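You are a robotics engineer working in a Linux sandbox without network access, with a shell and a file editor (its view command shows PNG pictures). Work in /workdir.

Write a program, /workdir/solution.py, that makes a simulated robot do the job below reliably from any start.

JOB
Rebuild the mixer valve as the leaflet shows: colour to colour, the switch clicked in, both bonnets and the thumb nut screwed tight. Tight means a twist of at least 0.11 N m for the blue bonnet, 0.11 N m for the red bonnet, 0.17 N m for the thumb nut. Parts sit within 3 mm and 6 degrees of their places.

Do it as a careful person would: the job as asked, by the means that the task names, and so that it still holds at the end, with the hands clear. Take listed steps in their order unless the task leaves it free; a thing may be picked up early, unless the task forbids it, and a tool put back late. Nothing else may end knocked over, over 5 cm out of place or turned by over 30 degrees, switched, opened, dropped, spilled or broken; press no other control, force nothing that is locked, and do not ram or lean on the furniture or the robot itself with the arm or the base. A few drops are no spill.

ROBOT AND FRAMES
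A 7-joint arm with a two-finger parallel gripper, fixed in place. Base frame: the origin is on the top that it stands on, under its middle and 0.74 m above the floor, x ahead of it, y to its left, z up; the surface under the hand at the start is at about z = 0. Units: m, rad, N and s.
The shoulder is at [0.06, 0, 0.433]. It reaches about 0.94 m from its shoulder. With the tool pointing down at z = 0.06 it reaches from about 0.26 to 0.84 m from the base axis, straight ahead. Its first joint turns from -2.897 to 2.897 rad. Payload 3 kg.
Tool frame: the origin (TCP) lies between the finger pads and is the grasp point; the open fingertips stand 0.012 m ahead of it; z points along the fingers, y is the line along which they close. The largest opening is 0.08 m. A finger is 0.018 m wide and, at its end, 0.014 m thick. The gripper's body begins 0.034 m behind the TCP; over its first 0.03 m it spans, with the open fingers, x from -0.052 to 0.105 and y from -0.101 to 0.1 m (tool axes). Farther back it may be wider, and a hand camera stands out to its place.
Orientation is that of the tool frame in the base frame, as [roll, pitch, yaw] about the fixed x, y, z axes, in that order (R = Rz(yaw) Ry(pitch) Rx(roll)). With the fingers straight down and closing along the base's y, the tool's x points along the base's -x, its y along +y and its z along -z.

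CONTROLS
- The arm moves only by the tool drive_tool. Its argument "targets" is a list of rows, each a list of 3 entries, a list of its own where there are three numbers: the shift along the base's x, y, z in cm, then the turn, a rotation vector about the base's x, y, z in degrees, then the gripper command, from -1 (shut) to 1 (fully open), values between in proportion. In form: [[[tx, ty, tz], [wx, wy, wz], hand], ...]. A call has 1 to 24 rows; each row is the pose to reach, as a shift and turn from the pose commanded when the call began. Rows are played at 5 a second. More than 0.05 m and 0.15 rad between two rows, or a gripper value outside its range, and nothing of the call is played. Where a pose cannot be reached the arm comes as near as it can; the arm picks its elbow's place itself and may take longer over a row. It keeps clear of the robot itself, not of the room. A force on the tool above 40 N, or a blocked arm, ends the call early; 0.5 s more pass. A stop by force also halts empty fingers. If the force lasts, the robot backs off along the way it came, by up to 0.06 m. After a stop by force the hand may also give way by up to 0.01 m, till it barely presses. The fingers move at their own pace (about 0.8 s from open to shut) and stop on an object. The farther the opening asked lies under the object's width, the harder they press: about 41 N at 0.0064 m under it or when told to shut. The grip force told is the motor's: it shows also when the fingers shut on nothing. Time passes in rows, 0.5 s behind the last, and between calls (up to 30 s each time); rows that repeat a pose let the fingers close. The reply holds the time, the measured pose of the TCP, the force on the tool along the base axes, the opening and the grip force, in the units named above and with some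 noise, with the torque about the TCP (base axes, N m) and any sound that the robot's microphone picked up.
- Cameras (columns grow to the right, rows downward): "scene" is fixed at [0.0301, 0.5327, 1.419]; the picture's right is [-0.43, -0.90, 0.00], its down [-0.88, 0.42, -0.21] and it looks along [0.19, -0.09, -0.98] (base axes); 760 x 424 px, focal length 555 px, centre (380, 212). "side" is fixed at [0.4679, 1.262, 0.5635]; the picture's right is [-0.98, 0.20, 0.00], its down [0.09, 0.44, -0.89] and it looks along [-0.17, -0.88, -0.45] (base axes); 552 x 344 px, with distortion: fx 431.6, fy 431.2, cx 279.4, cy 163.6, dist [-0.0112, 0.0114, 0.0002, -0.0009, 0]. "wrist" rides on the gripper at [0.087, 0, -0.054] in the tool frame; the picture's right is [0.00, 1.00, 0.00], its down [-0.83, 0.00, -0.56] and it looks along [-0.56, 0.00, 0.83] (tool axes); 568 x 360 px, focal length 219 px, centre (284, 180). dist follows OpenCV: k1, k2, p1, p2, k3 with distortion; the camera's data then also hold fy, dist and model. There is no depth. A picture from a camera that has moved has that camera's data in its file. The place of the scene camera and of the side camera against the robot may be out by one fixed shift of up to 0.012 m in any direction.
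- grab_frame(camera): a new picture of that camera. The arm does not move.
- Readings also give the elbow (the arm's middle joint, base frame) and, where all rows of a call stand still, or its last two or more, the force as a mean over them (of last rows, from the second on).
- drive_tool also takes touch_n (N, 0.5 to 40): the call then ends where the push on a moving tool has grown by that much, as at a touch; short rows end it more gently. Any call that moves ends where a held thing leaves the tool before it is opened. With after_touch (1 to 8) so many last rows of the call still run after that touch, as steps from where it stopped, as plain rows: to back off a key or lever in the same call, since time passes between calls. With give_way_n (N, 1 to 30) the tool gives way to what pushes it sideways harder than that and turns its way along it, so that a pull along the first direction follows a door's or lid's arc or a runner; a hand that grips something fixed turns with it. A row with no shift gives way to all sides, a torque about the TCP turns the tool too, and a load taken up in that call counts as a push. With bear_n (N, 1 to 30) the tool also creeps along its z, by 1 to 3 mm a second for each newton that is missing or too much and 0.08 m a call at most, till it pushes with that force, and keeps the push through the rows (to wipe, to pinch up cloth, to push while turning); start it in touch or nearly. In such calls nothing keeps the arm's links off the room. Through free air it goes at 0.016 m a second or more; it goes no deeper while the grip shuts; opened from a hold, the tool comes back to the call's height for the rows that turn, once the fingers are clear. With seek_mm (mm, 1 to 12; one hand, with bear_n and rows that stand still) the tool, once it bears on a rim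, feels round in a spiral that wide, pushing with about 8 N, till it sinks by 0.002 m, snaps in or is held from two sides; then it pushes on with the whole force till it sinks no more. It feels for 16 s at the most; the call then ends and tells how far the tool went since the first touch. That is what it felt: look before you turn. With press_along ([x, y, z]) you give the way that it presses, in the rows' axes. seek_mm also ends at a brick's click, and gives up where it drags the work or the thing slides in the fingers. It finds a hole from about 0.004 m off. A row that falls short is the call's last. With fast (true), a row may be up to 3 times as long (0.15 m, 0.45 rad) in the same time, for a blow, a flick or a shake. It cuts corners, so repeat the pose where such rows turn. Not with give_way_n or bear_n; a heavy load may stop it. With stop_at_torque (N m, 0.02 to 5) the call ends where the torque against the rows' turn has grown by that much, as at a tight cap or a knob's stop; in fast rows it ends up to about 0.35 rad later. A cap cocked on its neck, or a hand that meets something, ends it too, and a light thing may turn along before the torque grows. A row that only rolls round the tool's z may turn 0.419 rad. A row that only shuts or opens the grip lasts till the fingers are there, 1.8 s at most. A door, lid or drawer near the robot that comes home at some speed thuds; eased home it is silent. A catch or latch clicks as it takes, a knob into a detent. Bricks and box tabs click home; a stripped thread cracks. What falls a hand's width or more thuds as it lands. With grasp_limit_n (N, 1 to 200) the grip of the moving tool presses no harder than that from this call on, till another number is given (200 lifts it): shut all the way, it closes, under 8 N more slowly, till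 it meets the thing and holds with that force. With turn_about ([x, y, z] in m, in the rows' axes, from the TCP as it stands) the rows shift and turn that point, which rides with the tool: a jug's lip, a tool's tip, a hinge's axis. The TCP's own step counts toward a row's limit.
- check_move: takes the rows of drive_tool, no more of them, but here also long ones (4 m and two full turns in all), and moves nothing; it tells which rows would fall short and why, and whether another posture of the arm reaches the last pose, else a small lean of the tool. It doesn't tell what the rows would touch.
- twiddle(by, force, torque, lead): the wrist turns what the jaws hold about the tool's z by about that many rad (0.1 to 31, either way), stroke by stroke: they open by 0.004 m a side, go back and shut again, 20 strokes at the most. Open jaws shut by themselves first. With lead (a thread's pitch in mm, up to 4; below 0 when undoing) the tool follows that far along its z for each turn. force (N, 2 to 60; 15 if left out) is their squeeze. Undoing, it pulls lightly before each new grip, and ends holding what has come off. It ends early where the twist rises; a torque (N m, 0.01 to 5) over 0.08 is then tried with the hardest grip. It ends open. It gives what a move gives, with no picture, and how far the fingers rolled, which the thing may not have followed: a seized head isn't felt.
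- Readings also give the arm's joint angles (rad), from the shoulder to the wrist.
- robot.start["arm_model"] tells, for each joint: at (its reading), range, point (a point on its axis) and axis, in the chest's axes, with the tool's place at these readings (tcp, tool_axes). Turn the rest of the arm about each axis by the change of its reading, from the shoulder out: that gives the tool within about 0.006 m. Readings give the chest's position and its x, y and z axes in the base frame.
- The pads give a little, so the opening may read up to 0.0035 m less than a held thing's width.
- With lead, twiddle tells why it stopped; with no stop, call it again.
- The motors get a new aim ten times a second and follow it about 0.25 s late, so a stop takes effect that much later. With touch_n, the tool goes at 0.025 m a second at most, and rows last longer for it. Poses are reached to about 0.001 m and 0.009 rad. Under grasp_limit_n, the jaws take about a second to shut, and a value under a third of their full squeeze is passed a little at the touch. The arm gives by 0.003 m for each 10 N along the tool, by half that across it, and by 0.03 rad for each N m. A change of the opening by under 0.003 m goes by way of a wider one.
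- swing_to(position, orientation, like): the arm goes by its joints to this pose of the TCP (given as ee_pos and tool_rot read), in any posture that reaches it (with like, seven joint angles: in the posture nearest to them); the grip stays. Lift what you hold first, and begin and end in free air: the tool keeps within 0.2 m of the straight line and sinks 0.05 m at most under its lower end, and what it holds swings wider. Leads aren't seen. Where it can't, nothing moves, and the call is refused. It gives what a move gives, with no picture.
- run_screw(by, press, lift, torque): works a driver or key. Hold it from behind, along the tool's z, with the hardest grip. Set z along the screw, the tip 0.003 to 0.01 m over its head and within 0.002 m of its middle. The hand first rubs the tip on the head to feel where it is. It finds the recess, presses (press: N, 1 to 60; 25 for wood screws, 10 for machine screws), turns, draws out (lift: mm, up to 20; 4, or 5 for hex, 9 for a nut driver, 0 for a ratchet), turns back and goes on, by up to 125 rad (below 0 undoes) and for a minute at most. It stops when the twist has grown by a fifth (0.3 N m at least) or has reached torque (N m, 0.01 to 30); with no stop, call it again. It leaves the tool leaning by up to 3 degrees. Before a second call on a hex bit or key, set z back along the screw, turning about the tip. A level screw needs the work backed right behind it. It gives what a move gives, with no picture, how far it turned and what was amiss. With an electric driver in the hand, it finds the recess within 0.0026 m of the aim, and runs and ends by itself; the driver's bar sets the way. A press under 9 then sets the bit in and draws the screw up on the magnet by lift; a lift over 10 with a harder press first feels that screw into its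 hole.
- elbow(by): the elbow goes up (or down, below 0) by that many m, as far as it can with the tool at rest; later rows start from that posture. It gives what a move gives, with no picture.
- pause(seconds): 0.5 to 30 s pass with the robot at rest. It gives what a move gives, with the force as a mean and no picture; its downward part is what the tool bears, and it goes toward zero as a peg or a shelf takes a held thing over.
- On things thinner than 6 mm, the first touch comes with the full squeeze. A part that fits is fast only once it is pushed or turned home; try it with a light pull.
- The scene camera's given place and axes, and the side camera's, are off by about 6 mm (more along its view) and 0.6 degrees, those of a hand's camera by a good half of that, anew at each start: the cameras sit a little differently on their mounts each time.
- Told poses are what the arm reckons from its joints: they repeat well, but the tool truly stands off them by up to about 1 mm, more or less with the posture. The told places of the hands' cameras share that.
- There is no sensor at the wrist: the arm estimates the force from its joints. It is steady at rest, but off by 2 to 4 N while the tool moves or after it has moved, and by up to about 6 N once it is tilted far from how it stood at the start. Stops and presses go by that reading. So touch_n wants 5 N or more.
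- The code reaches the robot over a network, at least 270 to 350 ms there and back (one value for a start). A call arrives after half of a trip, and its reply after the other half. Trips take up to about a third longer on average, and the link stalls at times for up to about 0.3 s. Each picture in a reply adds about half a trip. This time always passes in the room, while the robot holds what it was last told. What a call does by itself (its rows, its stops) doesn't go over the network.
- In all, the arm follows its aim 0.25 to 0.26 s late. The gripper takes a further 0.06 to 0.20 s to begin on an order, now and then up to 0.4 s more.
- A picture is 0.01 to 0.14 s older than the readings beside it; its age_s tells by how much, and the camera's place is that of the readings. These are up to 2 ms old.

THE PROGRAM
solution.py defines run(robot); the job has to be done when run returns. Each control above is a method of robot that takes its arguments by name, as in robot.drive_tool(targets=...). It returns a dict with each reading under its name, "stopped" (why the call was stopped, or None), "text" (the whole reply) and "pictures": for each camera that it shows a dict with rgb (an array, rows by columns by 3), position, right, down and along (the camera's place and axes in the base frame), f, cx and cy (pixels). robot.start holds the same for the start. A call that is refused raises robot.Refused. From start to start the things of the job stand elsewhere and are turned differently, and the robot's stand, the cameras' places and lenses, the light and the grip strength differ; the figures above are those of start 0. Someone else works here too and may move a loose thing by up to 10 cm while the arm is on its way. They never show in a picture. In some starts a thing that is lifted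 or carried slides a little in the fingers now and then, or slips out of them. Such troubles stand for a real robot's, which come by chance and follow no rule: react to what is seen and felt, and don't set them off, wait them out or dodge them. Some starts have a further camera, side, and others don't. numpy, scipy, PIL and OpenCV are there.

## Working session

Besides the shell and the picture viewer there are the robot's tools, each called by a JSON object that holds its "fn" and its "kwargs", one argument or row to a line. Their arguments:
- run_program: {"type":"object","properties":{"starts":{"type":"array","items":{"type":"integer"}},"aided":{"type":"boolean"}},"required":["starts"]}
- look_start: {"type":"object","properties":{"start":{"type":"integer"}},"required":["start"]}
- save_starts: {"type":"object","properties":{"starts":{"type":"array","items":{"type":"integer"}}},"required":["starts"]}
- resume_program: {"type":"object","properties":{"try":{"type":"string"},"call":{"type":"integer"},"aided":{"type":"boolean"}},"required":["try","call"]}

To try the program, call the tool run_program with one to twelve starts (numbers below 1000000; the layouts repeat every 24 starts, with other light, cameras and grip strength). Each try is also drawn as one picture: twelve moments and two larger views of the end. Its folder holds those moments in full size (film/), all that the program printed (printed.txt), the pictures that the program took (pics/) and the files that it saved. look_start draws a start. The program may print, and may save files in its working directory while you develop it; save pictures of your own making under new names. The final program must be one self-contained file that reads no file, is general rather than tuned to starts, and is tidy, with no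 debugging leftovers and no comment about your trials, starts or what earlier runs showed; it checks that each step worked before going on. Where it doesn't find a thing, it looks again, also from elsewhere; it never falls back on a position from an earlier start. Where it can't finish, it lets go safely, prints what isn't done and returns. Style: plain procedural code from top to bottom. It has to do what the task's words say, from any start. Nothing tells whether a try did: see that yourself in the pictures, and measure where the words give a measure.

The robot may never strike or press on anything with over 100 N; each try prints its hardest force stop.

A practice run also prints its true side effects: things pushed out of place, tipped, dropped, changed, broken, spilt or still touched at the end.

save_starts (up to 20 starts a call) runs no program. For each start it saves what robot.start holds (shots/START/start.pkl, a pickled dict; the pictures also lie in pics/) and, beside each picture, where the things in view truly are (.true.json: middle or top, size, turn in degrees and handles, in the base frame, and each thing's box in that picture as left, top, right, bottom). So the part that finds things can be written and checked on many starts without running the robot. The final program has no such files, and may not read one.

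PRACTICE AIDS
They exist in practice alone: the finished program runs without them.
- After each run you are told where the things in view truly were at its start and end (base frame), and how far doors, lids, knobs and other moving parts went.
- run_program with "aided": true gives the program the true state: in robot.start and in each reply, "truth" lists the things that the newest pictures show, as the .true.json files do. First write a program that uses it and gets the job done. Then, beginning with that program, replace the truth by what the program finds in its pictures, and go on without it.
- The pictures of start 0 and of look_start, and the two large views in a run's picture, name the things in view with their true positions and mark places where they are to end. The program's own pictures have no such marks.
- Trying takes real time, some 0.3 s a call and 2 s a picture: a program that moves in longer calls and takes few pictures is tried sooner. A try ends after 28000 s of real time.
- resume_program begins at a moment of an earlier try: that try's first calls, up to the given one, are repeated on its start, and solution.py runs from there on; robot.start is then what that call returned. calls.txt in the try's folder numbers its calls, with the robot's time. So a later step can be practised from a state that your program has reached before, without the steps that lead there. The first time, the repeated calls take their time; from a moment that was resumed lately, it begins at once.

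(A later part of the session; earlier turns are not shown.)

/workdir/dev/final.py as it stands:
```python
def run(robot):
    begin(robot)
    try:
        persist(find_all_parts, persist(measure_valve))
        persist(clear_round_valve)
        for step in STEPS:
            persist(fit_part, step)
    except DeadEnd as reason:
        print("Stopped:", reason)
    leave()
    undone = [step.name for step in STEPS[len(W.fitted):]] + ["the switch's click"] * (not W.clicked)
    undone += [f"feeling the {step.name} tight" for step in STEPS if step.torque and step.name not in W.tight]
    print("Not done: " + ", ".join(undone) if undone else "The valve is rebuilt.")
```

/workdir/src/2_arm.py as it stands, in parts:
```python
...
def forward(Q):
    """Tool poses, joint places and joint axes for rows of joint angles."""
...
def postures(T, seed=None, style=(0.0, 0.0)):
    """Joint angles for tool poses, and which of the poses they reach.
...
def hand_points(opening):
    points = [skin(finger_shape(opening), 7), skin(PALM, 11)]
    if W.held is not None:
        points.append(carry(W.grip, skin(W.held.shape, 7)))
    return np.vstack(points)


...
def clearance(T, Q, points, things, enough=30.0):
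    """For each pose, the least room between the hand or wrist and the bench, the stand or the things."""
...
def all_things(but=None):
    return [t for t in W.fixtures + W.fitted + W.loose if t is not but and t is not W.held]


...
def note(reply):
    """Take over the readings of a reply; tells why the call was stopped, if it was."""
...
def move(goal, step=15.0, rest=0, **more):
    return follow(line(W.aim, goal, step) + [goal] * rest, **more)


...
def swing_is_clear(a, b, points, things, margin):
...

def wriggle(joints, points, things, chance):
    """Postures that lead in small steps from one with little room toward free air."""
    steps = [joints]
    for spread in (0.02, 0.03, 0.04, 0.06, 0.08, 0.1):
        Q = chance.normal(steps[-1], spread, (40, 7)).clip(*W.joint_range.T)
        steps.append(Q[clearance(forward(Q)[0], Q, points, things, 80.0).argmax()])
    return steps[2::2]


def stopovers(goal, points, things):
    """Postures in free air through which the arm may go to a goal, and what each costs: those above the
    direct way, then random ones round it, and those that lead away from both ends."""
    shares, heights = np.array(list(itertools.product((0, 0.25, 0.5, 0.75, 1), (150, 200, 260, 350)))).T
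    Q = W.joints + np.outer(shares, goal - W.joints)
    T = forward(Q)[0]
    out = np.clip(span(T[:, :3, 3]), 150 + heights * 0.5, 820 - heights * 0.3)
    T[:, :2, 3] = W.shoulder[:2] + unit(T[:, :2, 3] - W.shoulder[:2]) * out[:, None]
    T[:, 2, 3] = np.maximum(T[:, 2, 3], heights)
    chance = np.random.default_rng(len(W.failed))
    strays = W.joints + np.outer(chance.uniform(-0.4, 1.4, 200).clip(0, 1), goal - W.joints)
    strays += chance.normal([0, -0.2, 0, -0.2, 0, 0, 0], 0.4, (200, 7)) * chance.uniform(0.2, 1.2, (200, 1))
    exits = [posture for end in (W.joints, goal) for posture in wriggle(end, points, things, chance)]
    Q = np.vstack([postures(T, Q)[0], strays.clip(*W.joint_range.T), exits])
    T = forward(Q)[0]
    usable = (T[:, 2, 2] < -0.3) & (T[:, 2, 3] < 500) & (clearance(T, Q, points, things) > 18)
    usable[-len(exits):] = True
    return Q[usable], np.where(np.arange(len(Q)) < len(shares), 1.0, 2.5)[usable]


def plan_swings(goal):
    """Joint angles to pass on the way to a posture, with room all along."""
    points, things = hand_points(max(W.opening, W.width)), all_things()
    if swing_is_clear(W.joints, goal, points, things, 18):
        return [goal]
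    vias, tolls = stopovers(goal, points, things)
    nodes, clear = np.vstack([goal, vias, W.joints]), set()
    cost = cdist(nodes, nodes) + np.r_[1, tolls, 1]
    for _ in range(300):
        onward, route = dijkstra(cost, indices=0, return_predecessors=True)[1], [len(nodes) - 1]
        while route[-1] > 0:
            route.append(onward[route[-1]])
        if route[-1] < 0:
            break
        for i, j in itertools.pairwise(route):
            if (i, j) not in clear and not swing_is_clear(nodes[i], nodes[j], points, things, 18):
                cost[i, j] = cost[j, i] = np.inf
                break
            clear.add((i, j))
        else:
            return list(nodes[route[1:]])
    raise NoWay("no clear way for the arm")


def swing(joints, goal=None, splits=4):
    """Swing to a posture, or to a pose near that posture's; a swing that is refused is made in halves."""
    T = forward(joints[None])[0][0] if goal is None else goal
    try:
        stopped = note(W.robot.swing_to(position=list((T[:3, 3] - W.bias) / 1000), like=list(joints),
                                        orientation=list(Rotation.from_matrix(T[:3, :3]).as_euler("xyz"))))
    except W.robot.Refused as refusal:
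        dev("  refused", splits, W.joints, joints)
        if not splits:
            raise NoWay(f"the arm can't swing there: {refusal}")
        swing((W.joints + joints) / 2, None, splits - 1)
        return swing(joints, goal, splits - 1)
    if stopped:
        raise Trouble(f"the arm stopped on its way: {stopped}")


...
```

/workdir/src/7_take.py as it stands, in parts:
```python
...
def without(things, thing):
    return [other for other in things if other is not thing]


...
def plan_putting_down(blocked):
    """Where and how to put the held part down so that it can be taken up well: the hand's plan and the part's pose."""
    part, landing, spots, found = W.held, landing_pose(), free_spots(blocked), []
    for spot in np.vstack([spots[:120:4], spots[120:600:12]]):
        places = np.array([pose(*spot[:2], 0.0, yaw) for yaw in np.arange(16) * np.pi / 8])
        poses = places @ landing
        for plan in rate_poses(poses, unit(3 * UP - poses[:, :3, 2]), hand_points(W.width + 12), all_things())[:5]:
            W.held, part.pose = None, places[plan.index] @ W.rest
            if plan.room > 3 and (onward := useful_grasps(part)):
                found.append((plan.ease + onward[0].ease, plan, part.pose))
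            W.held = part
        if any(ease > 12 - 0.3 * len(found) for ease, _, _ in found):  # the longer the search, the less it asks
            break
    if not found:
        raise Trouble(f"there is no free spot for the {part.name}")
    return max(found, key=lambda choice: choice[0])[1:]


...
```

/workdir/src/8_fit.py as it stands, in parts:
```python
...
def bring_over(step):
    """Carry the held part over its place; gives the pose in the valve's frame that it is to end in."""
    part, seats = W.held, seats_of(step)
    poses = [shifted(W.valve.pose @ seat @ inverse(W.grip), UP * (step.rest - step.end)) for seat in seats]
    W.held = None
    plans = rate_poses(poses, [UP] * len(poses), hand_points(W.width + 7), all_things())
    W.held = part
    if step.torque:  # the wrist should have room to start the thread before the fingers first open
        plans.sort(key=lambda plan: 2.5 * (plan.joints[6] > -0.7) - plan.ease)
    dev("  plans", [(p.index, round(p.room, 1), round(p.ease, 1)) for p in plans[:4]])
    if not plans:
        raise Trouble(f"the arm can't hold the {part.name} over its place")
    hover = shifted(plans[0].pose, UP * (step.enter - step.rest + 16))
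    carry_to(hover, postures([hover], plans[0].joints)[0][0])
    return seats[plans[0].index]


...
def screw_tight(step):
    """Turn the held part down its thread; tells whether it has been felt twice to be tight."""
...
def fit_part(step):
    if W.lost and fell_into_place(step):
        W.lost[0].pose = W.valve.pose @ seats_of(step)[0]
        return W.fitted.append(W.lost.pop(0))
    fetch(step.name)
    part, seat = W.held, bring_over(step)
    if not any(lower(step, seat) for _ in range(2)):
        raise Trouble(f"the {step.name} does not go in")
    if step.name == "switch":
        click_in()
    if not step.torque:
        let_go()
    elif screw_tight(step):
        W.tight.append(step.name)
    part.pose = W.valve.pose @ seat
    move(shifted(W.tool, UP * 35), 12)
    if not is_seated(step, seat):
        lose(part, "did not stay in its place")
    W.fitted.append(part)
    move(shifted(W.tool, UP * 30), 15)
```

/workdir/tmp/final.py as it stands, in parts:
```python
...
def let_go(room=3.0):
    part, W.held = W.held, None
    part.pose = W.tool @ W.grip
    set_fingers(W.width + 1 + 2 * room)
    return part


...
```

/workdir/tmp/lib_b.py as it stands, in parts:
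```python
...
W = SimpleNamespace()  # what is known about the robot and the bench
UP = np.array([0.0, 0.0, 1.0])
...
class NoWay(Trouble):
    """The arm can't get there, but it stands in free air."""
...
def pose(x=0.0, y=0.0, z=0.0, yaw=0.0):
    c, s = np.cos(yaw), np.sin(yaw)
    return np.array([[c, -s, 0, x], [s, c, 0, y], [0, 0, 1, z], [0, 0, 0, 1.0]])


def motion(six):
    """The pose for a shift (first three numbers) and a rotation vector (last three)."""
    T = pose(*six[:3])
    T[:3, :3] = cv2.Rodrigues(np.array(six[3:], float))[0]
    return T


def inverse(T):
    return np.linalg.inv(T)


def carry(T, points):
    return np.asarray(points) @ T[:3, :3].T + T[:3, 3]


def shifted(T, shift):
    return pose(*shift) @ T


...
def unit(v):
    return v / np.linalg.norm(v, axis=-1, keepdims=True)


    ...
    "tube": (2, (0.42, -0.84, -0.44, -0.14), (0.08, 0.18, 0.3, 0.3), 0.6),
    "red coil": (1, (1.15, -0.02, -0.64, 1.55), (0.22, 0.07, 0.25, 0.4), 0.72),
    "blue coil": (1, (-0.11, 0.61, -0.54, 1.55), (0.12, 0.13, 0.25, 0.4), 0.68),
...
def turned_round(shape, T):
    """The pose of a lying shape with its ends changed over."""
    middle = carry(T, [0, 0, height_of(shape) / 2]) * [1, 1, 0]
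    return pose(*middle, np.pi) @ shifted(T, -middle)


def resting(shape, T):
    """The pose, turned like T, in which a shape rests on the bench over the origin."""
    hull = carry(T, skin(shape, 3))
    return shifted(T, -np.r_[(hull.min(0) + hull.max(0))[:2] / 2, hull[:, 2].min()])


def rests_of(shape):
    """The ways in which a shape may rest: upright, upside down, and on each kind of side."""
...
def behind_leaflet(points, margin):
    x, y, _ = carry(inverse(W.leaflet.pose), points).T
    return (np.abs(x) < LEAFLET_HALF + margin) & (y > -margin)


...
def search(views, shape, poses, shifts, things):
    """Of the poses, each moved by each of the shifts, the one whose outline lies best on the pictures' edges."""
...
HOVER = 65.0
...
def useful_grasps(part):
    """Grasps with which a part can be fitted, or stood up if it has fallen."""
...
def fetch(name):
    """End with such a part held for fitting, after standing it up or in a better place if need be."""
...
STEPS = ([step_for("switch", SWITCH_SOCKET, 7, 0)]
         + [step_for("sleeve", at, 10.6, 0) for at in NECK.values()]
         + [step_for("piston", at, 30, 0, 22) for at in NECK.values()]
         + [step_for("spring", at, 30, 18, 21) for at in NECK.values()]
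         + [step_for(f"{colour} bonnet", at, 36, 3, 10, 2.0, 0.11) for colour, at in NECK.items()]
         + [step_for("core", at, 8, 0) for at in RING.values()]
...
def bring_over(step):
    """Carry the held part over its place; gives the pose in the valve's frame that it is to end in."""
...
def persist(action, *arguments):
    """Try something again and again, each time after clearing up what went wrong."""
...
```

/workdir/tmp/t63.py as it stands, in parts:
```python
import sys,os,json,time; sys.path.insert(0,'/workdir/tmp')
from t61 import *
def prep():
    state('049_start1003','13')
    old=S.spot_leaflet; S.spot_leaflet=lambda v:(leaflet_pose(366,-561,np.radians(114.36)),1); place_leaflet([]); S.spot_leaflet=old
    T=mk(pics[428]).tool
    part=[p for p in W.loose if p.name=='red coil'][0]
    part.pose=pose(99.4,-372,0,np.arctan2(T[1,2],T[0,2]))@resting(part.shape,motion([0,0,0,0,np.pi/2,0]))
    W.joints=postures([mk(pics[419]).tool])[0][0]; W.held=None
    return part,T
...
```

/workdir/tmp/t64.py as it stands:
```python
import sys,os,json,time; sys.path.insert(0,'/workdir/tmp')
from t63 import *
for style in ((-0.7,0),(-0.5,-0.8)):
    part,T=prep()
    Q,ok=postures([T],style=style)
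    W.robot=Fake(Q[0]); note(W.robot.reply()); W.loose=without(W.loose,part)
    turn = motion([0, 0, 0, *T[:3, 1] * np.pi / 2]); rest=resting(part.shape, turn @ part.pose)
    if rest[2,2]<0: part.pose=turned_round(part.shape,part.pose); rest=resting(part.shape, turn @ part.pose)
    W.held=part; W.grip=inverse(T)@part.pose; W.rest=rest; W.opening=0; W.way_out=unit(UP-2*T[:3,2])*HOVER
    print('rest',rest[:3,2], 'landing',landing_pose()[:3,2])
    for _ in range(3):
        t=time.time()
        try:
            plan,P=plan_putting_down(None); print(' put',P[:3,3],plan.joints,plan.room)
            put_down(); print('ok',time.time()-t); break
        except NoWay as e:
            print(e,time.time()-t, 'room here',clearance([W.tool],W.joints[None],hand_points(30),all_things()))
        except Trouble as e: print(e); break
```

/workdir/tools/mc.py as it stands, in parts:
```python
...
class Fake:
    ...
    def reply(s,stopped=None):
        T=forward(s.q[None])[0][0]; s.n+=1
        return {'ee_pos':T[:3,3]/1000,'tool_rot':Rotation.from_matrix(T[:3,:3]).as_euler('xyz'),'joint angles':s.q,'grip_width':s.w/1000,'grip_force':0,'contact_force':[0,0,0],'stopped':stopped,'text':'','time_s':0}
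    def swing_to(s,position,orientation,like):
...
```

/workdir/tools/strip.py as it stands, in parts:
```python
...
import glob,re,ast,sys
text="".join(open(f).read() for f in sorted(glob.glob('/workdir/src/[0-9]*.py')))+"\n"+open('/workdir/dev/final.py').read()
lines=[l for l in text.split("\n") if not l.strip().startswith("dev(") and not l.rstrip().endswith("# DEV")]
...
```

```bash
cd /workdir; cat > tmp/t66.py <<'E'
import sys,os,json,time; sys.path.insert(0,'/workdir/tmp')
from t63 import *
part,T=prep()
Q,ok=postures([T],style=(-0.7,0))
W.robot=Fake(Q[0]); note(W.robot.reply()); W.loose=without(W.loose,part)
turn = motion([0, 0, 0, *T[:3, 1] * np.pi / 2]); rest=resting(part.shape, turn @ part.pose)
if rest[2,2]<0: part.pose=turned_round(part.shape,part.pose); rest=resting(part.shape, turn @ part.pose)
W.held=part; W.grip=inverse(T)@part.pose; W.rest=rest; W.opening=0
move(shifted(T,unit(UP-2*T[:3,2])*HOVER))
pts,th=hand_points(30),all_things()
print([(t.name,clearance([W.tool],W.joints[None],pts,[t]).round()) for t in W.fixtures])
goal=np.array([-0.36,1.26,-0.05,1.01,-0.54,1.67,-0.54])-[0,0.05,0,0,0,0,0]
ch=np.array(wriggle(W.joints,pts,th,np.random.default_rng(0))); print(ch,clearance(forward(ch)[0],ch,pts,th,80.),forward(ch)[0][:,:3,3])
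print([swing_is_clear(a,b,pts,th,18) for a,b in zip([W.joints,*ch],ch)])
V,toll=stopovers(goal,pts,th); print(len(V))
for a in (W.joints,*V[-6:],goal): print(a,sum(swing_is_clear(a,v,pts,th,18) for v in V[:-6]))
E
python3 tmp/t66.py
```

```text
123 123
  drive 5 [-2.57  0.79  0.76  2.4  -0.4   0.64 -2.19]
[('valve', array([30.])), ('leaflet', array([30.])), ('wall', array([2.]))]
[[-2.55  0.83  0.74  2.47 -0.38  0.58 -2.14]
 [-2.49  0.68  0.66  2.54 -0.4   0.57 -2.1 ]
 [-2.56  0.46  0.65  2.76 -0.47  0.68 -2.17]] [35.06 44.69 73.51] [[ 106.39 -355.92   68.39]
 [  74.3  -333.59   75.19]
 [  34.59 -230.03  101.31]]
[True, True, True]
91
[-2.57  0.79  0.76  2.4  -0.4   0.64 -2.19] 0
[-2.51  0.85  0.74  2.4  -0.47  0.68 -2.19] 0
[-2.58  0.81  0.71  2.54 -0.48  0.7  -2.15] 0
[-2.65  0.71  0.7   2.62 -0.43  0.85 -1.97] 0
[-0.31  1.2  -0.04  1.07 -0.54  1.69 -0.54] 81
[-0.29  1.12  0.02  1.21 -0.64  1.7  -0.65] 81
[-0.33  0.95  0.07  1.3  -0.79  1.7  -0.66] 79
[-0.36  1.21 -0.05  1.01 -0.54  1.67 -0.54] 81
```

```bash
cd /workdir; python3 - <<'E'
s=open('src/2_arm.py').read()
a=s.index('    steps = [joints]\n'); b=s.index('def stopovers(')
s=s[:a]+'''    steps = [joints]
    for spread in np.geomspace(0.02, 0.25, 10):
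        Q = chance.normal(steps[-1], spread, (40, 7)).clip(*W.joint_range.T)
        T = forward(Q)[0]
        room = clearance(T, Q, points, things, 160.0) - 200 * (T[:, 2, 2] > -0.4) - 40 * np.abs(Q[:, 2])
        steps.append(Q[room.argmax()])
    return steps[2::2]


'''+s[b:]
open('src/2_arm.py','w').write(s)
s=open('src/7_take.py').read()
s=s.replace("ease > 12 - 0.3 * len(found)","ease > 13.5 - 0.3 * len(found)")
open('src/7_take.py','w').write(s)
E
tools/build.sh dev/b1.py; cp solution.py tmp/lib_b.py; sed -i 's/V\[-6:\]/V[-10:]/; s/V\[:-6\]/V[:-10]/' tmp/t66.py; time python3 tmp/t66.py; python3 tmp/t64.py | cut -c1-200
```

```text
123 123
  drive 5 [-2.57  0.79  0.76  2.4  -0.4   0.64 -2.19]
[('valve', array([30.])), ('leaflet', array([30.])), ('wall', array([2.]))]
[[-2.55  0.82  0.74  2.47 -0.38  0.58 -2.15]
 [-2.56  0.77  0.69  2.55 -0.39  0.56 -2.12]
 [-2.61  0.6   0.68  2.72 -0.45  0.66 -2.18]
 [-2.26  0.36  0.6   2.86 -0.28  0.57 -2.24]
 [-2.18  0.46  0.38  2.65 -0.32  0.63 -2.78]] [33.44 46.46 67.77 65.53 65.74] [[ 106.23 -359.84   70.43]
 [  90.04 -321.34   65.13]
 [  62.31 -239.13   86.49]
 [  87.59 -217.21  108.94]
 [  28.36 -278.12   88.01]]
[True, True, True, True, True]
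95
[-2.57  0.79  0.76  2.4  -0.4   0.64 -2.19] 0
[-2.52  0.84  0.75  2.4  -0.47  0.67 -2.19] 0
[-2.55  0.83  0.69  2.49 -0.46  0.55 -2.12] 0
[-2.62  0.72  0.68  2.65 -0.41  0.5  -1.96] 0
[-2.49  0.53  0.56  2.75 -0.58  0.61 -1.89] 1
[-2.79  0.76  0.71  2.73 -0.41  0.14 -1.86] 0
[-0.35  1.14 -0.1   0.97 -0.56  1.65 -0.51] 80
[-0.35  1.06  0.    0.92 -0.61  1.66 -0.53] 79
[-0.34  1.09  0.    1.03 -0.8   1.81 -0.55] 79
[-0.33  0.88  0.    1.17 -0.72  1.65 -0.34] 80
[ 0.18  0.82  0.11  0.65 -0.86  1.86 -0.04] 76
[-0.36  1.21 -0.05  1.01 -0.54  1.67 -0.54] 81
123 123
rest [ 0. -0.  1.] landing [-0.62 -0.55 -0.56]
 put [ 556.73 -363.87    0.05] [-0.32  1.07 -0.07  1.4  -0.79  1.33 -0.62] 4.0
   dev   carry None
  drive 5 [-2.57  0.79  0.76  2.4  -0.4   0.64 -2.19]
   dev   carried [-489.2   -36.12   22.95] [-2.24 -0.34  0.83  1.03  0.4  -0.67 -1.58]
no clear way for the arm 11.79859972000122 room here [2.41]
 put [ -16.   -363.7     0.05] [-0.    1.28 -0.75  2.69  0.59  0.03 -1.48] 4.0
   dev   carry None
  drive 1 [-2.57  0.79  0.76  2.4  -0.4   0.64 -2.19]
   dev   carried [ 80.6  -31.35  22.95] [-2.51 -0.54  1.46 -0.24 -0.99  0.64 -0.73]
  swing [-2.49  0.53  0.56  2.75 -0.58  0.61 -1.89]
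  swing [-1.29  0.23  0.02  2.73  0.08  0.95 -1.77]
  swing [ 0.19  0.59 -1.49  2.95  0.    0.71 -1.8 ]
  swing [-0.05  0.62 -1.13  2.96  0.12  0.55 -1.75]
  swing [-0.06  1.33 -0.7   2.64  0.59 -0.   -1.46]
  drive 2 [-0.11  1.4  -0.66  2.58  0.6  -0.03 -1.44]
  drive 8 [-0.12  1.43 -0.64  2.55  0.6  -0.03 -1.42]
   dev   down False [-0.  -0.  -1.5] [0 0 0]
  drive 1 [-0.12  1.43 -0.64  2.55  0.6  -0.03 -1.42]
  drive 5 [-0.01  1.28 -0.75  2.69  0.59  0.03 -1.48]
ok 8.17379903793335
rest [ 0. -0.  1.] landing [-0.62 -0.55 -0.56]
 put [ 556.73 -363.87    0.05] [-0.32  1.07 -0.07  1.4  -0.79  1.33 -0.62] 4.0
   dev   carry None
  drive 5 [-2.75  0.95  0.88  2.38 -0.68  0.74 -2.  ]
   dev   carried [-489.2   -36.12   22.95] [-2.42 -0.18  0.96  1.    0.12 -0.57 -1.39]
no clear way for the arm 9.625637531280518 room here [2.41]
 put [ -16.   -363.7     0.05] [-0.    1.28 -0.75  2.69  0.59  0.03 -1.48] 4.0
   dev   carry None
  drive 1 [-2.75  0.95  0.88  2.38 -0.68  0.74 -2.  ]
   dev   carried [ 80.6  -31.35  22.95] [-2.69 -0.39  1.58 -0.26 -1.28  0.74 -0.54]
  swing [-2.52  0.6   0.68  2.75 -0.52  0.61 -1.58]
  swing [-2.8   0.76  1.62  2.73 -0.24  1.17 -1.62]
  swing [-1.55 -0.01  0.43  2.33  0.23  1.67 -1.65]
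  swing [-0.17  0.63 -1.1   2.95  0.03  0.58 -1.75]
  swing [-0.06  1.33 -0.7   2.64  0.59 -0.   -1.46]
  drive 2 [-0.11  1.4  -0.66  2.58  0.6  -0.03 -1.44]
  drive 8 [-0.12  1.43 -0.64  2.55  0.6  -0.03 -1.42]
   dev   down False [-0.  -0.  -1.5] [0 0 0]
  drive 1 [-0.12  1.43 -0.64  2.55  0.6  -0.03 -1.42]
  drive 5 [-0.01  1.28 -0.75  2.69  0.59  0.03 -1.48]
ok 8.532171726226807
real	0m13.864s
user	0m25.376s
sys	0m1.632s
```

```bash
cd /workdir; python3 - <<'E'
s=open('src/2_arm.py').read()
old=open('tmp/src_1350/2_arm.py').read()
a=s.index('def wriggle('); b=s.index('def swing(joints')
oa=old.index('def stopovers('); ob=old.index('def plan_swings(')
stop=old[oa:ob].replace("def stopovers(goal, points, things):","def stopovers(goal, points, things, chance):").replace("    chance = np.random.default_rng(len(W.failed))\n","")
s=s[:a]+stop+'''def wriggle(joints, points, things, chance):
    """Postures that lead in small steps from one with little room up into free air."""
    steps = [joints]
    for spread in np.geomspace(0.02, 0.25, 12):
        Q = chance.normal(steps[-1], spread, (40, 7)).clip(*W.joint_range.T)
        T = forward(Q)[0]
        poor = 200 * (T[:, 2, 2] > -0.4) + 40 * np.abs(Q[:, 2]) + 0.3 * np.abs(T[:, 2, 3] - 350)
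        steps.append(Q[(clearance(T, Q, points, things, 60.0) - poor).argmax()])
    return steps[2::2]


def route_through(vias, tolls, goal, points, things):
    """The cheapest chain of clear swings to a goal by way of some of these postures, or None."""
    nodes, clear = np.vstack([goal, vias, W.joints]), set()
    cost = cdist(nodes, nodes) + np.r_[1, tolls, 1]
    for _ in range(300):
        onward, route = dijkstra(cost, indices=0, return_predecessors=True)[1], [len(nodes) - 1]
        while route[-1] > 0:
            route.append(onward[route[-1]])
        if route[-1] < 0:
            break
        for i, j in itertools.pairwise(route):
            if (i, j) not in clear and not swing_is_clear(nodes[i], nodes[j], points, things, 18):
                cost[i, j] = cost[j, i] = np.inf
                break
            clear.add((i, j))
        else:
            return list(nodes[route[1:]])
    return None


def plan_swings(goal):
    """Joint angles to pass on the way to a posture, with room all along."""
    points, things = hand_points(max(W.opening, W.width)), all_things()
    if swing_is_clear(W.joints, goal, points, things, 18):
        return [goal]
    chance = np.random.default_rng(int(W.reply["time_s"]))
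    vias, tolls = stopovers(goal, points, things, chance)
    if route := route_through(vias, tolls, goal, points, things):
        return route
    exits = wriggle(W.joints, points, things, chance) + wriggle(goal, points, things, chance)
    if route := route_through(np.vstack([vias, exits]), np.r_[tolls, [0.2] * len(exits)], goal, points, things):
        return route
    raise NoWay("no clear way for the arm")


'''+s[b:]
open('src/2_arm.py','w').write(s)
E
sed -i "s/'time_s':0}/'time_s':s.n}/" tools/mc.py; sed -i "s/'time_s':0}/'time_s':np.random.randint(1000)}/" tmp/t61.py
export OMP_NUM_THREADS=1 OPENBLAS_NUM_THREADS=1
tools/build.sh dev/b1.py; cp solution.py tmp/lib_b.py; (python3 tools/mc.py tmp/lib_b.py "[k for k in range(168) if k not in (1,7,21,29,82,94,104,108,139,155,164)]" 0 > tmp/mc_b.txt 2>&1 &) ; for i in 1 2; do python3 tmp/t64.py | cut -c1-200 | grep -v "drive\|dev"; done
```

```text
123 123
rest [ 0. -0.  1.] landing [-0.62 -0.55 -0.56]
 put [ 556.73 -363.87    0.05] [-0.32  1.07 -0.07  1.4  -0.79  1.33 -0.62] 4.0
no clear way for the arm 20.675567150115967 room here [2.41]
 put [ -16.   -363.7     0.05] [-0.    1.28 -0.75  2.69  0.59  0.03 -1.48] 4.0
  swing [-2.49  0.04  0.27  2.95 -0.42  0.36 -1.78]
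  swing [-0.33  0.76 -0.54  2.95  0.38 -0.52 -1.1 ]
  swing [-0.06  1.29 -0.84  2.73  0.65  0.01 -1.42]
  swing [-0.06  1.33 -0.7   2.64  0.59 -0.   -1.46]
ok 8.507920503616333
rest [ 0. -0.  1.] landing [-0.62 -0.55 -0.56]
 put [ 556.73 -363.87    0.05] [-0.32  1.07 -0.07  1.4  -0.79  1.33 -0.62] 4.0
  swing [-2.64  0.02  0.74  2.91 -0.28  0.33 -1.65]
  swing [-1.87 -0.43  0.48  2.96 -0.5   0.37 -1.67]
  swing [-0.33  1.13 -0.07  1.37 -0.8   1.31 -0.61]
ok 9.213977575302124
123 123
rest [ 0. -0.  1.] landing [-0.62 -0.55 -0.56]
 put [ 556.73 -363.87    0.05] [-0.32  1.07 -0.07  1.4  -0.79  1.33 -0.62] 4.0
  swing [-2.68 -0.01  0.75  2.85 -0.04  0.72 -2.01]
  swing [-2.49  0.07  1.12  2.21  0.08  1.39 -2.12]
  swing [-0.33  1.13 -0.07  1.37 -0.8   1.31 -0.61]
ok 12.894474506378174
rest [ 0. -0.  1.] landing [-0.62 -0.55 -0.56]
 put [ 556.73 -363.87    0.05] [-0.32  1.07 -0.07  1.4  -0.79  1.33 -0.62] 4.0
no clear way for the arm 11.35648512840271 room here [2.41]
 put [ -16.   -363.7     0.05] [-0.    1.28 -0.75  2.69  0.59  0.03 -1.48] 4.0
no clear way for the arm 8.707611799240112 room here [2.41]
 put [ 588.57 -310.84    0.05] [-0.24  1.11 -0.06  1.32 -0.73  1.41 -0.61] 4.0
  swing [-2.76  0.82  0.83  2.64 -0.57  0.97 -1.83]
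  swing [-2.54 -0.03  1.11  2.66 -0.57  1.53 -2.39]
  swing [-0.95  0.4   0.3   1.78 -0.56  1.66 -1.2 ]
  swing [-0.24  1.17 -0.07  1.29 -0.73  1.39 -0.6 ]
ok 11.134916067123413
```

```bash
cd /workdir; export OMP_NUM_THREADS=1 OPENBLAS_NUM_THREADS=1; cat > tmp/t67.py <<'E'
import sys,os,json,time; sys.path.insert(0,'/workdir/tmp')
from t63 import *
part,_=prep(); T=mk(pics[403]).tool
Q,ok=postures([T]); W.robot=Fake(Q[0]); note(W.robot.reply()); W.loose=without(W.loose,part)
part.pose=pose(251,-312,0,np.arctan2(T[1,1],T[0,1]))@resting(part.shape,motion([0,0,0,0,np.pi/2,0]))
W.held=part; W.grip=inverse(T)@part.pose; W.rest=resting(part.shape,part.pose); W.opening=0; W.way_out=UP*HOVER
t=time.time(); plan,P=plan_putting_down(None); print(P[:3,3],plan.joints,plan.ease,time.time()-t)
W.held=None; part.pose=P; print([(p.joints,p.room,p.ease) for p in useful_grasps(part)])
E
python3 tmp/t67.py; sleep 240; wc -l tmp/mc_b.txt; grep -v "\[\]$" tmp/mc_b.txt | cut -c1-200; python3 - <<'E'
import re
def load(f): return {l.split()[0]:tuple(map(int,re.search(r'takes (\d+) calls (\d+) cpu (\d+)',l).groups())) for l in open(f) if 'takes' in l}
a,b=load('tmp/mc_a.txt'),load('tmp/mc_b.txt')
import numpy as np
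k=[x for x in b if x in a]; print(len(k),np.mean([a[x] for x in k],0),np.mean([b[x] for x in k],0))
E
```

```text
123 123
[   1.24 -402.19   15.  ] [-1.82  0.51  0.08  2.67 -0.09 -0.1  -0.5 ] 6.273215755018452 3.4308922290802
[(array([-0.55,  0.81, -0.55,  2.66,  0.76, -0.2 ,  1.01]), 6.664969855410314, 5.774941251292322)]
34 tmp/mc_b.txt
34 [ 2.79411765 28.29411765  8.17647059] [ 2.76470588 28.          9.67647059]
```

```bash
cd /workdir; export OMP_NUM_THREADS=1 OPENBLAS_NUM_THREADS=1; cat > tmp/t68.py <<'E'
import sys; sys.argv=['x','tmp/lib_b.py','0','1']; sys.path.insert(0,'tools')
from mc import *
r=np.random.default_rng(5)
for x,y,yaw in [(251,-312,0.43)]+[(r.uniform(0,250),r.uniform(-400,-250),r.uniform(0,3)) for _ in range(9)]:
    vars(W).clear(); vars(W).update(pickle.load(open('runs/049_start1003/ck_13.pkl','rb'))); W.bias=np.zeros(3); W.failed=[]; W.lost=[]
    W.setbacks=(Trouble,); W.robot=Fake(W.joints); note(W.robot.reply())
    part=[p for p in W.loose if p.name=='red coil'][0]; part.pose=pose(x,y,0,yaw)@rests_of(part.shape)[2]
    if behind_leaflet(carry(part.pose,part.hull),0).any(): continue
    t=time.time()
    try: persist(lambda:(fetch('red coil'),bring_over(STEPS[13]))); print('ok',round(x),round(y),W.robot.takes,round(time.time()-t),flush=True)
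    except DeadEnd as e: print('FAIL',x,y,e)
E
timeout 200 python3 tmp/t68.py; wc -l tmp/mc_b.txt; grep -v "\[\]$" tmp/mc_b.txt | cut -c1-200
```

```text
ok 251 -312 3 22
ok 201 -279 2 3
ok 71 -392 2 15
ok 102 -393 3 25
ok 250 -302 3 23
ok 109 -254 3 13
ok 211 -341 2 6
ok 68 -268 2 4
ok 170 -269 2 8
49 tmp/mc_b.txt
```

```bash
cd /workdir; pkill -f tools/mc.py; python3 tools/strip.py solution.py; cp solution.py tmp/final_055.py; diff tmp/final_050.py solution.py; ls tmp/resume.txt
```

```text
unused in place {'view'}
unused in place {'view'}
unused in place {'view'}
unused globals set()
undefined set()
W never read set() never set set()
1911 lines; over 120: 0 max 120
418c418
< def make_thing(name, shape, T, berth=0.0, **more):
---
> def make_thing(name, shape, T, berth=0.0):
420c420
<     return SimpleNamespace(name=name, shape=shape, pose=T, berth=berth, hull=skin(shape, 1e4 if berth else 6), **more)
---
>     return SimpleNamespace(name=name, shape=shape, pose=T, berth=berth, hull=skin(shape, 1e4 if berth else 6))
498c498
< def stopovers(goal, points, things):
---
> def stopovers(goal, points, things, chance):
507d506
<     chance = np.random.default_rng(len(W.failed))
516,521c515,527
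< def plan_swings(goal):
<     """Joint angles to pass on the way to a posture, with room all along."""
<     points, things = hand_points(max(W.opening, W.width)), all_things()
<     if swing_is_clear(W.joints, goal, points, things, 18):
<         return [goal]
<     vias, tolls = stopovers(goal, points, things)
---
> def wriggle(joints, points, things, chance):
>     """Postures that lead in small steps from one with little room up into free air."""
>     steps = [joints]
>     for spread in np.geomspace(0.02, 0.25, 12):
>         Q = chance.normal(steps[-1], spread, (40, 7)).clip(*W.joint_range.T)
>         T = forward(Q)[0]
>         poor = 200 * (T[:, 2, 2] > -0.4) + 40 * np.abs(Q[:, 2]) + 0.3 * np.abs(T[:, 2, 3] - 350)
>         steps.append(Q[(clearance(T, Q, points, things, 60.0) - poor).argmax()])
>     return steps[2::2]
> 
> 
> def route_through(vias, tolls, goal, points, things):
>     """The cheapest chain of clear swings to a goal by way of some of these postures, or None."""
536a543,557
>     return None
> 
> 
> def plan_swings(goal):
>     """Joint angles to pass on the way to a posture, with room all along."""
>     points, things = hand_points(max(W.opening, W.width)), all_things()
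>     if swing_is_clear(W.joints, goal, points, things, 18):
>         return [goal]
>     chance = np.random.default_rng(int(W.reply["time_s"]))
>     vias, tolls = stopovers(goal, points, things, chance)
>     if route := route_through(vias, tolls, goal, points, things):
>         return route
>     exits = wriggle(W.joints, points, things, chance) + wriggle(goal, points, things, chance)
>     if route := route_through(np.vstack([vias, exits]), np.r_[tolls, [0.2] * len(exits)], goal, points, things):
>         return route
1516c1537
<                       room_round(spots[:, None] + UP * [[30], [60], [90]], W.stand + W.fixtures, enough=105.0))
---
>                       room_round(spots[:, None] + UP * [[30], [90], [160], [230]], W.stand + W.fixtures, enough=105.0))
1535,1536c1556,1557
<     part, landing = W.held, landing_pose()
<     for spot in free_spots(blocked)[:120:4]:
---
>     part, landing, spots, found = W.held, landing_pose(), free_spots(blocked), []
>     for spot in np.vstack([spots[:120:4], spots[120:600:12]]):
1541c1562,1563
<             good = plan.room > 3 and useful_grasps(part)
---
>             if plan.room > 3 and (onward := useful_grasps(part)):
>                 found.append((plan.ease + onward[0].ease, plan, part.pose))
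1543,1545c1565,1569
<             if good:
<                 return plan, part.pose
<     raise Trouble(f"there is no free spot for the {part.name}")
---
>         if any(ease > 13.5 - 0.3 * len(found) for ease, _, _ in found):  # the longer the search, the less it asks
>             break
>     if not found:
>         raise Trouble(f"there is no free spot for the {part.name}")
>     return max(found, key=lambda choice: choice[0])[1:]
1725c1749
<     """Turn the screwed part on with the full grip; tells whether the twist rose by that torque."""
---
>     """Turn the screwed part slowly on with the full grip; tells whether the twist rose by that torque."""
1728c1752
<     stopped = move(start @ pose(yaw=0.6), stop_at_torque=torque)
---
>     stopped = follow([start @ pose(yaw=0.026 * k) for k in range(1, 24)], stop_at_torque=torque)
1740c1764
<     part.pose, width = W.tool @ W.grip, W.width
---
>     part.pose, width, felt = W.tool @ W.grip, W.width, 0
1754c1778,1779
<             if ("torque" in str(stopped)) + sum(twist_rises(step.torque + more) for more in (0.14, 0.08, 0.04)) > 1:
---
>             felt += sum(twist_rises(step.torque + more) for more in (0.14, 0.07, 0.03, 0.01))
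>             if felt > 1:
1800,1801c1825,1826
<     elif not screw_tight(step):
<         raise DeadEnd(f"the {step.name} does not screw tight")
---
>     elif screw_tight(step):
>         W.tight.append(step.name)
1815c1840
<     W.fixtures, W.fitted, W.loose, W.lost, W.failed = [], [], [], [], []
---
>     W.fixtures, W.fitted, W.tight, W.loose, W.lost, W.failed = [], [], [], [], [], []
1883a1909
>     undone += [f"feeling the {step.name} tight" for step in STEPS if step.torque and step.name not in W.tight]ls: cannot access 'tmp/resume.txt': No such file or directory
```

```bash
cd /workdir; python3 - <<'E'
s=open('src/8_fit.py').read()
s=s.replace('''    if not step.torque:
        let_go()
    elif screw_tight(step):
        W.tight.append(step.name)
''','''    if step.torque:
        W.tight[step.name] = screw_tight(step)
    else:
        let_go()
''')
open('src/8_fit.py','w').write(s)
s=open('src/9_run.py').read()
s=s.replace("W.fixtures, W.fitted, W.tight, W.loose, W.lost, W.failed = [], [], [], [], [], []","W.fixtures, W.fitted, W.loose, W.lost, W.failed, W.tight = [], [], [], [], [], {}")
open('src/9_run.py','w').write(s)
s=open('dev/final.py').read()
s=s.replace('''    undone += [f"feeling the {step.name} tight" for step in STEPS if step.torque and step.name not in W.tight]
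''','''    undone += [f"tightening the {name}" for name, tight in W.tight.items() if not tight]
''')
open('dev/final.py','w').write(s)
E
python3 tools/strip.py solution.py; cp solution.py tmp/final_055.py; tail -16 solution.py; python3 -c "import solution"
```

```text
unused in place {'view'}
unused in place {'view'}
unused in place {'view'}
unused globals set()
undefined set()
W never read set() never set set()
1911 lines; over 120: 0 max 120
            print("Trouble:", trouble)


def run(robot):
    begin(robot)
    try:
        persist(find_all_parts, persist(measure_valve))
        persist(clear_round_valve)
        for step in STEPS:
            persist(fit_part, step)
    except DeadEnd as reason:
        print("Stopped:", reason)
    leave()
    undone = [step.name for step in STEPS[len(W.fitted):]] + ["the switch's click"] * (not W.clicked)
    undone += [f"tightening the {name}" for name, tight in W.tight.items() if not tight]
    print("Not done: " + ", ".join(undone) if undone else "The valve is rebuilt.")
```

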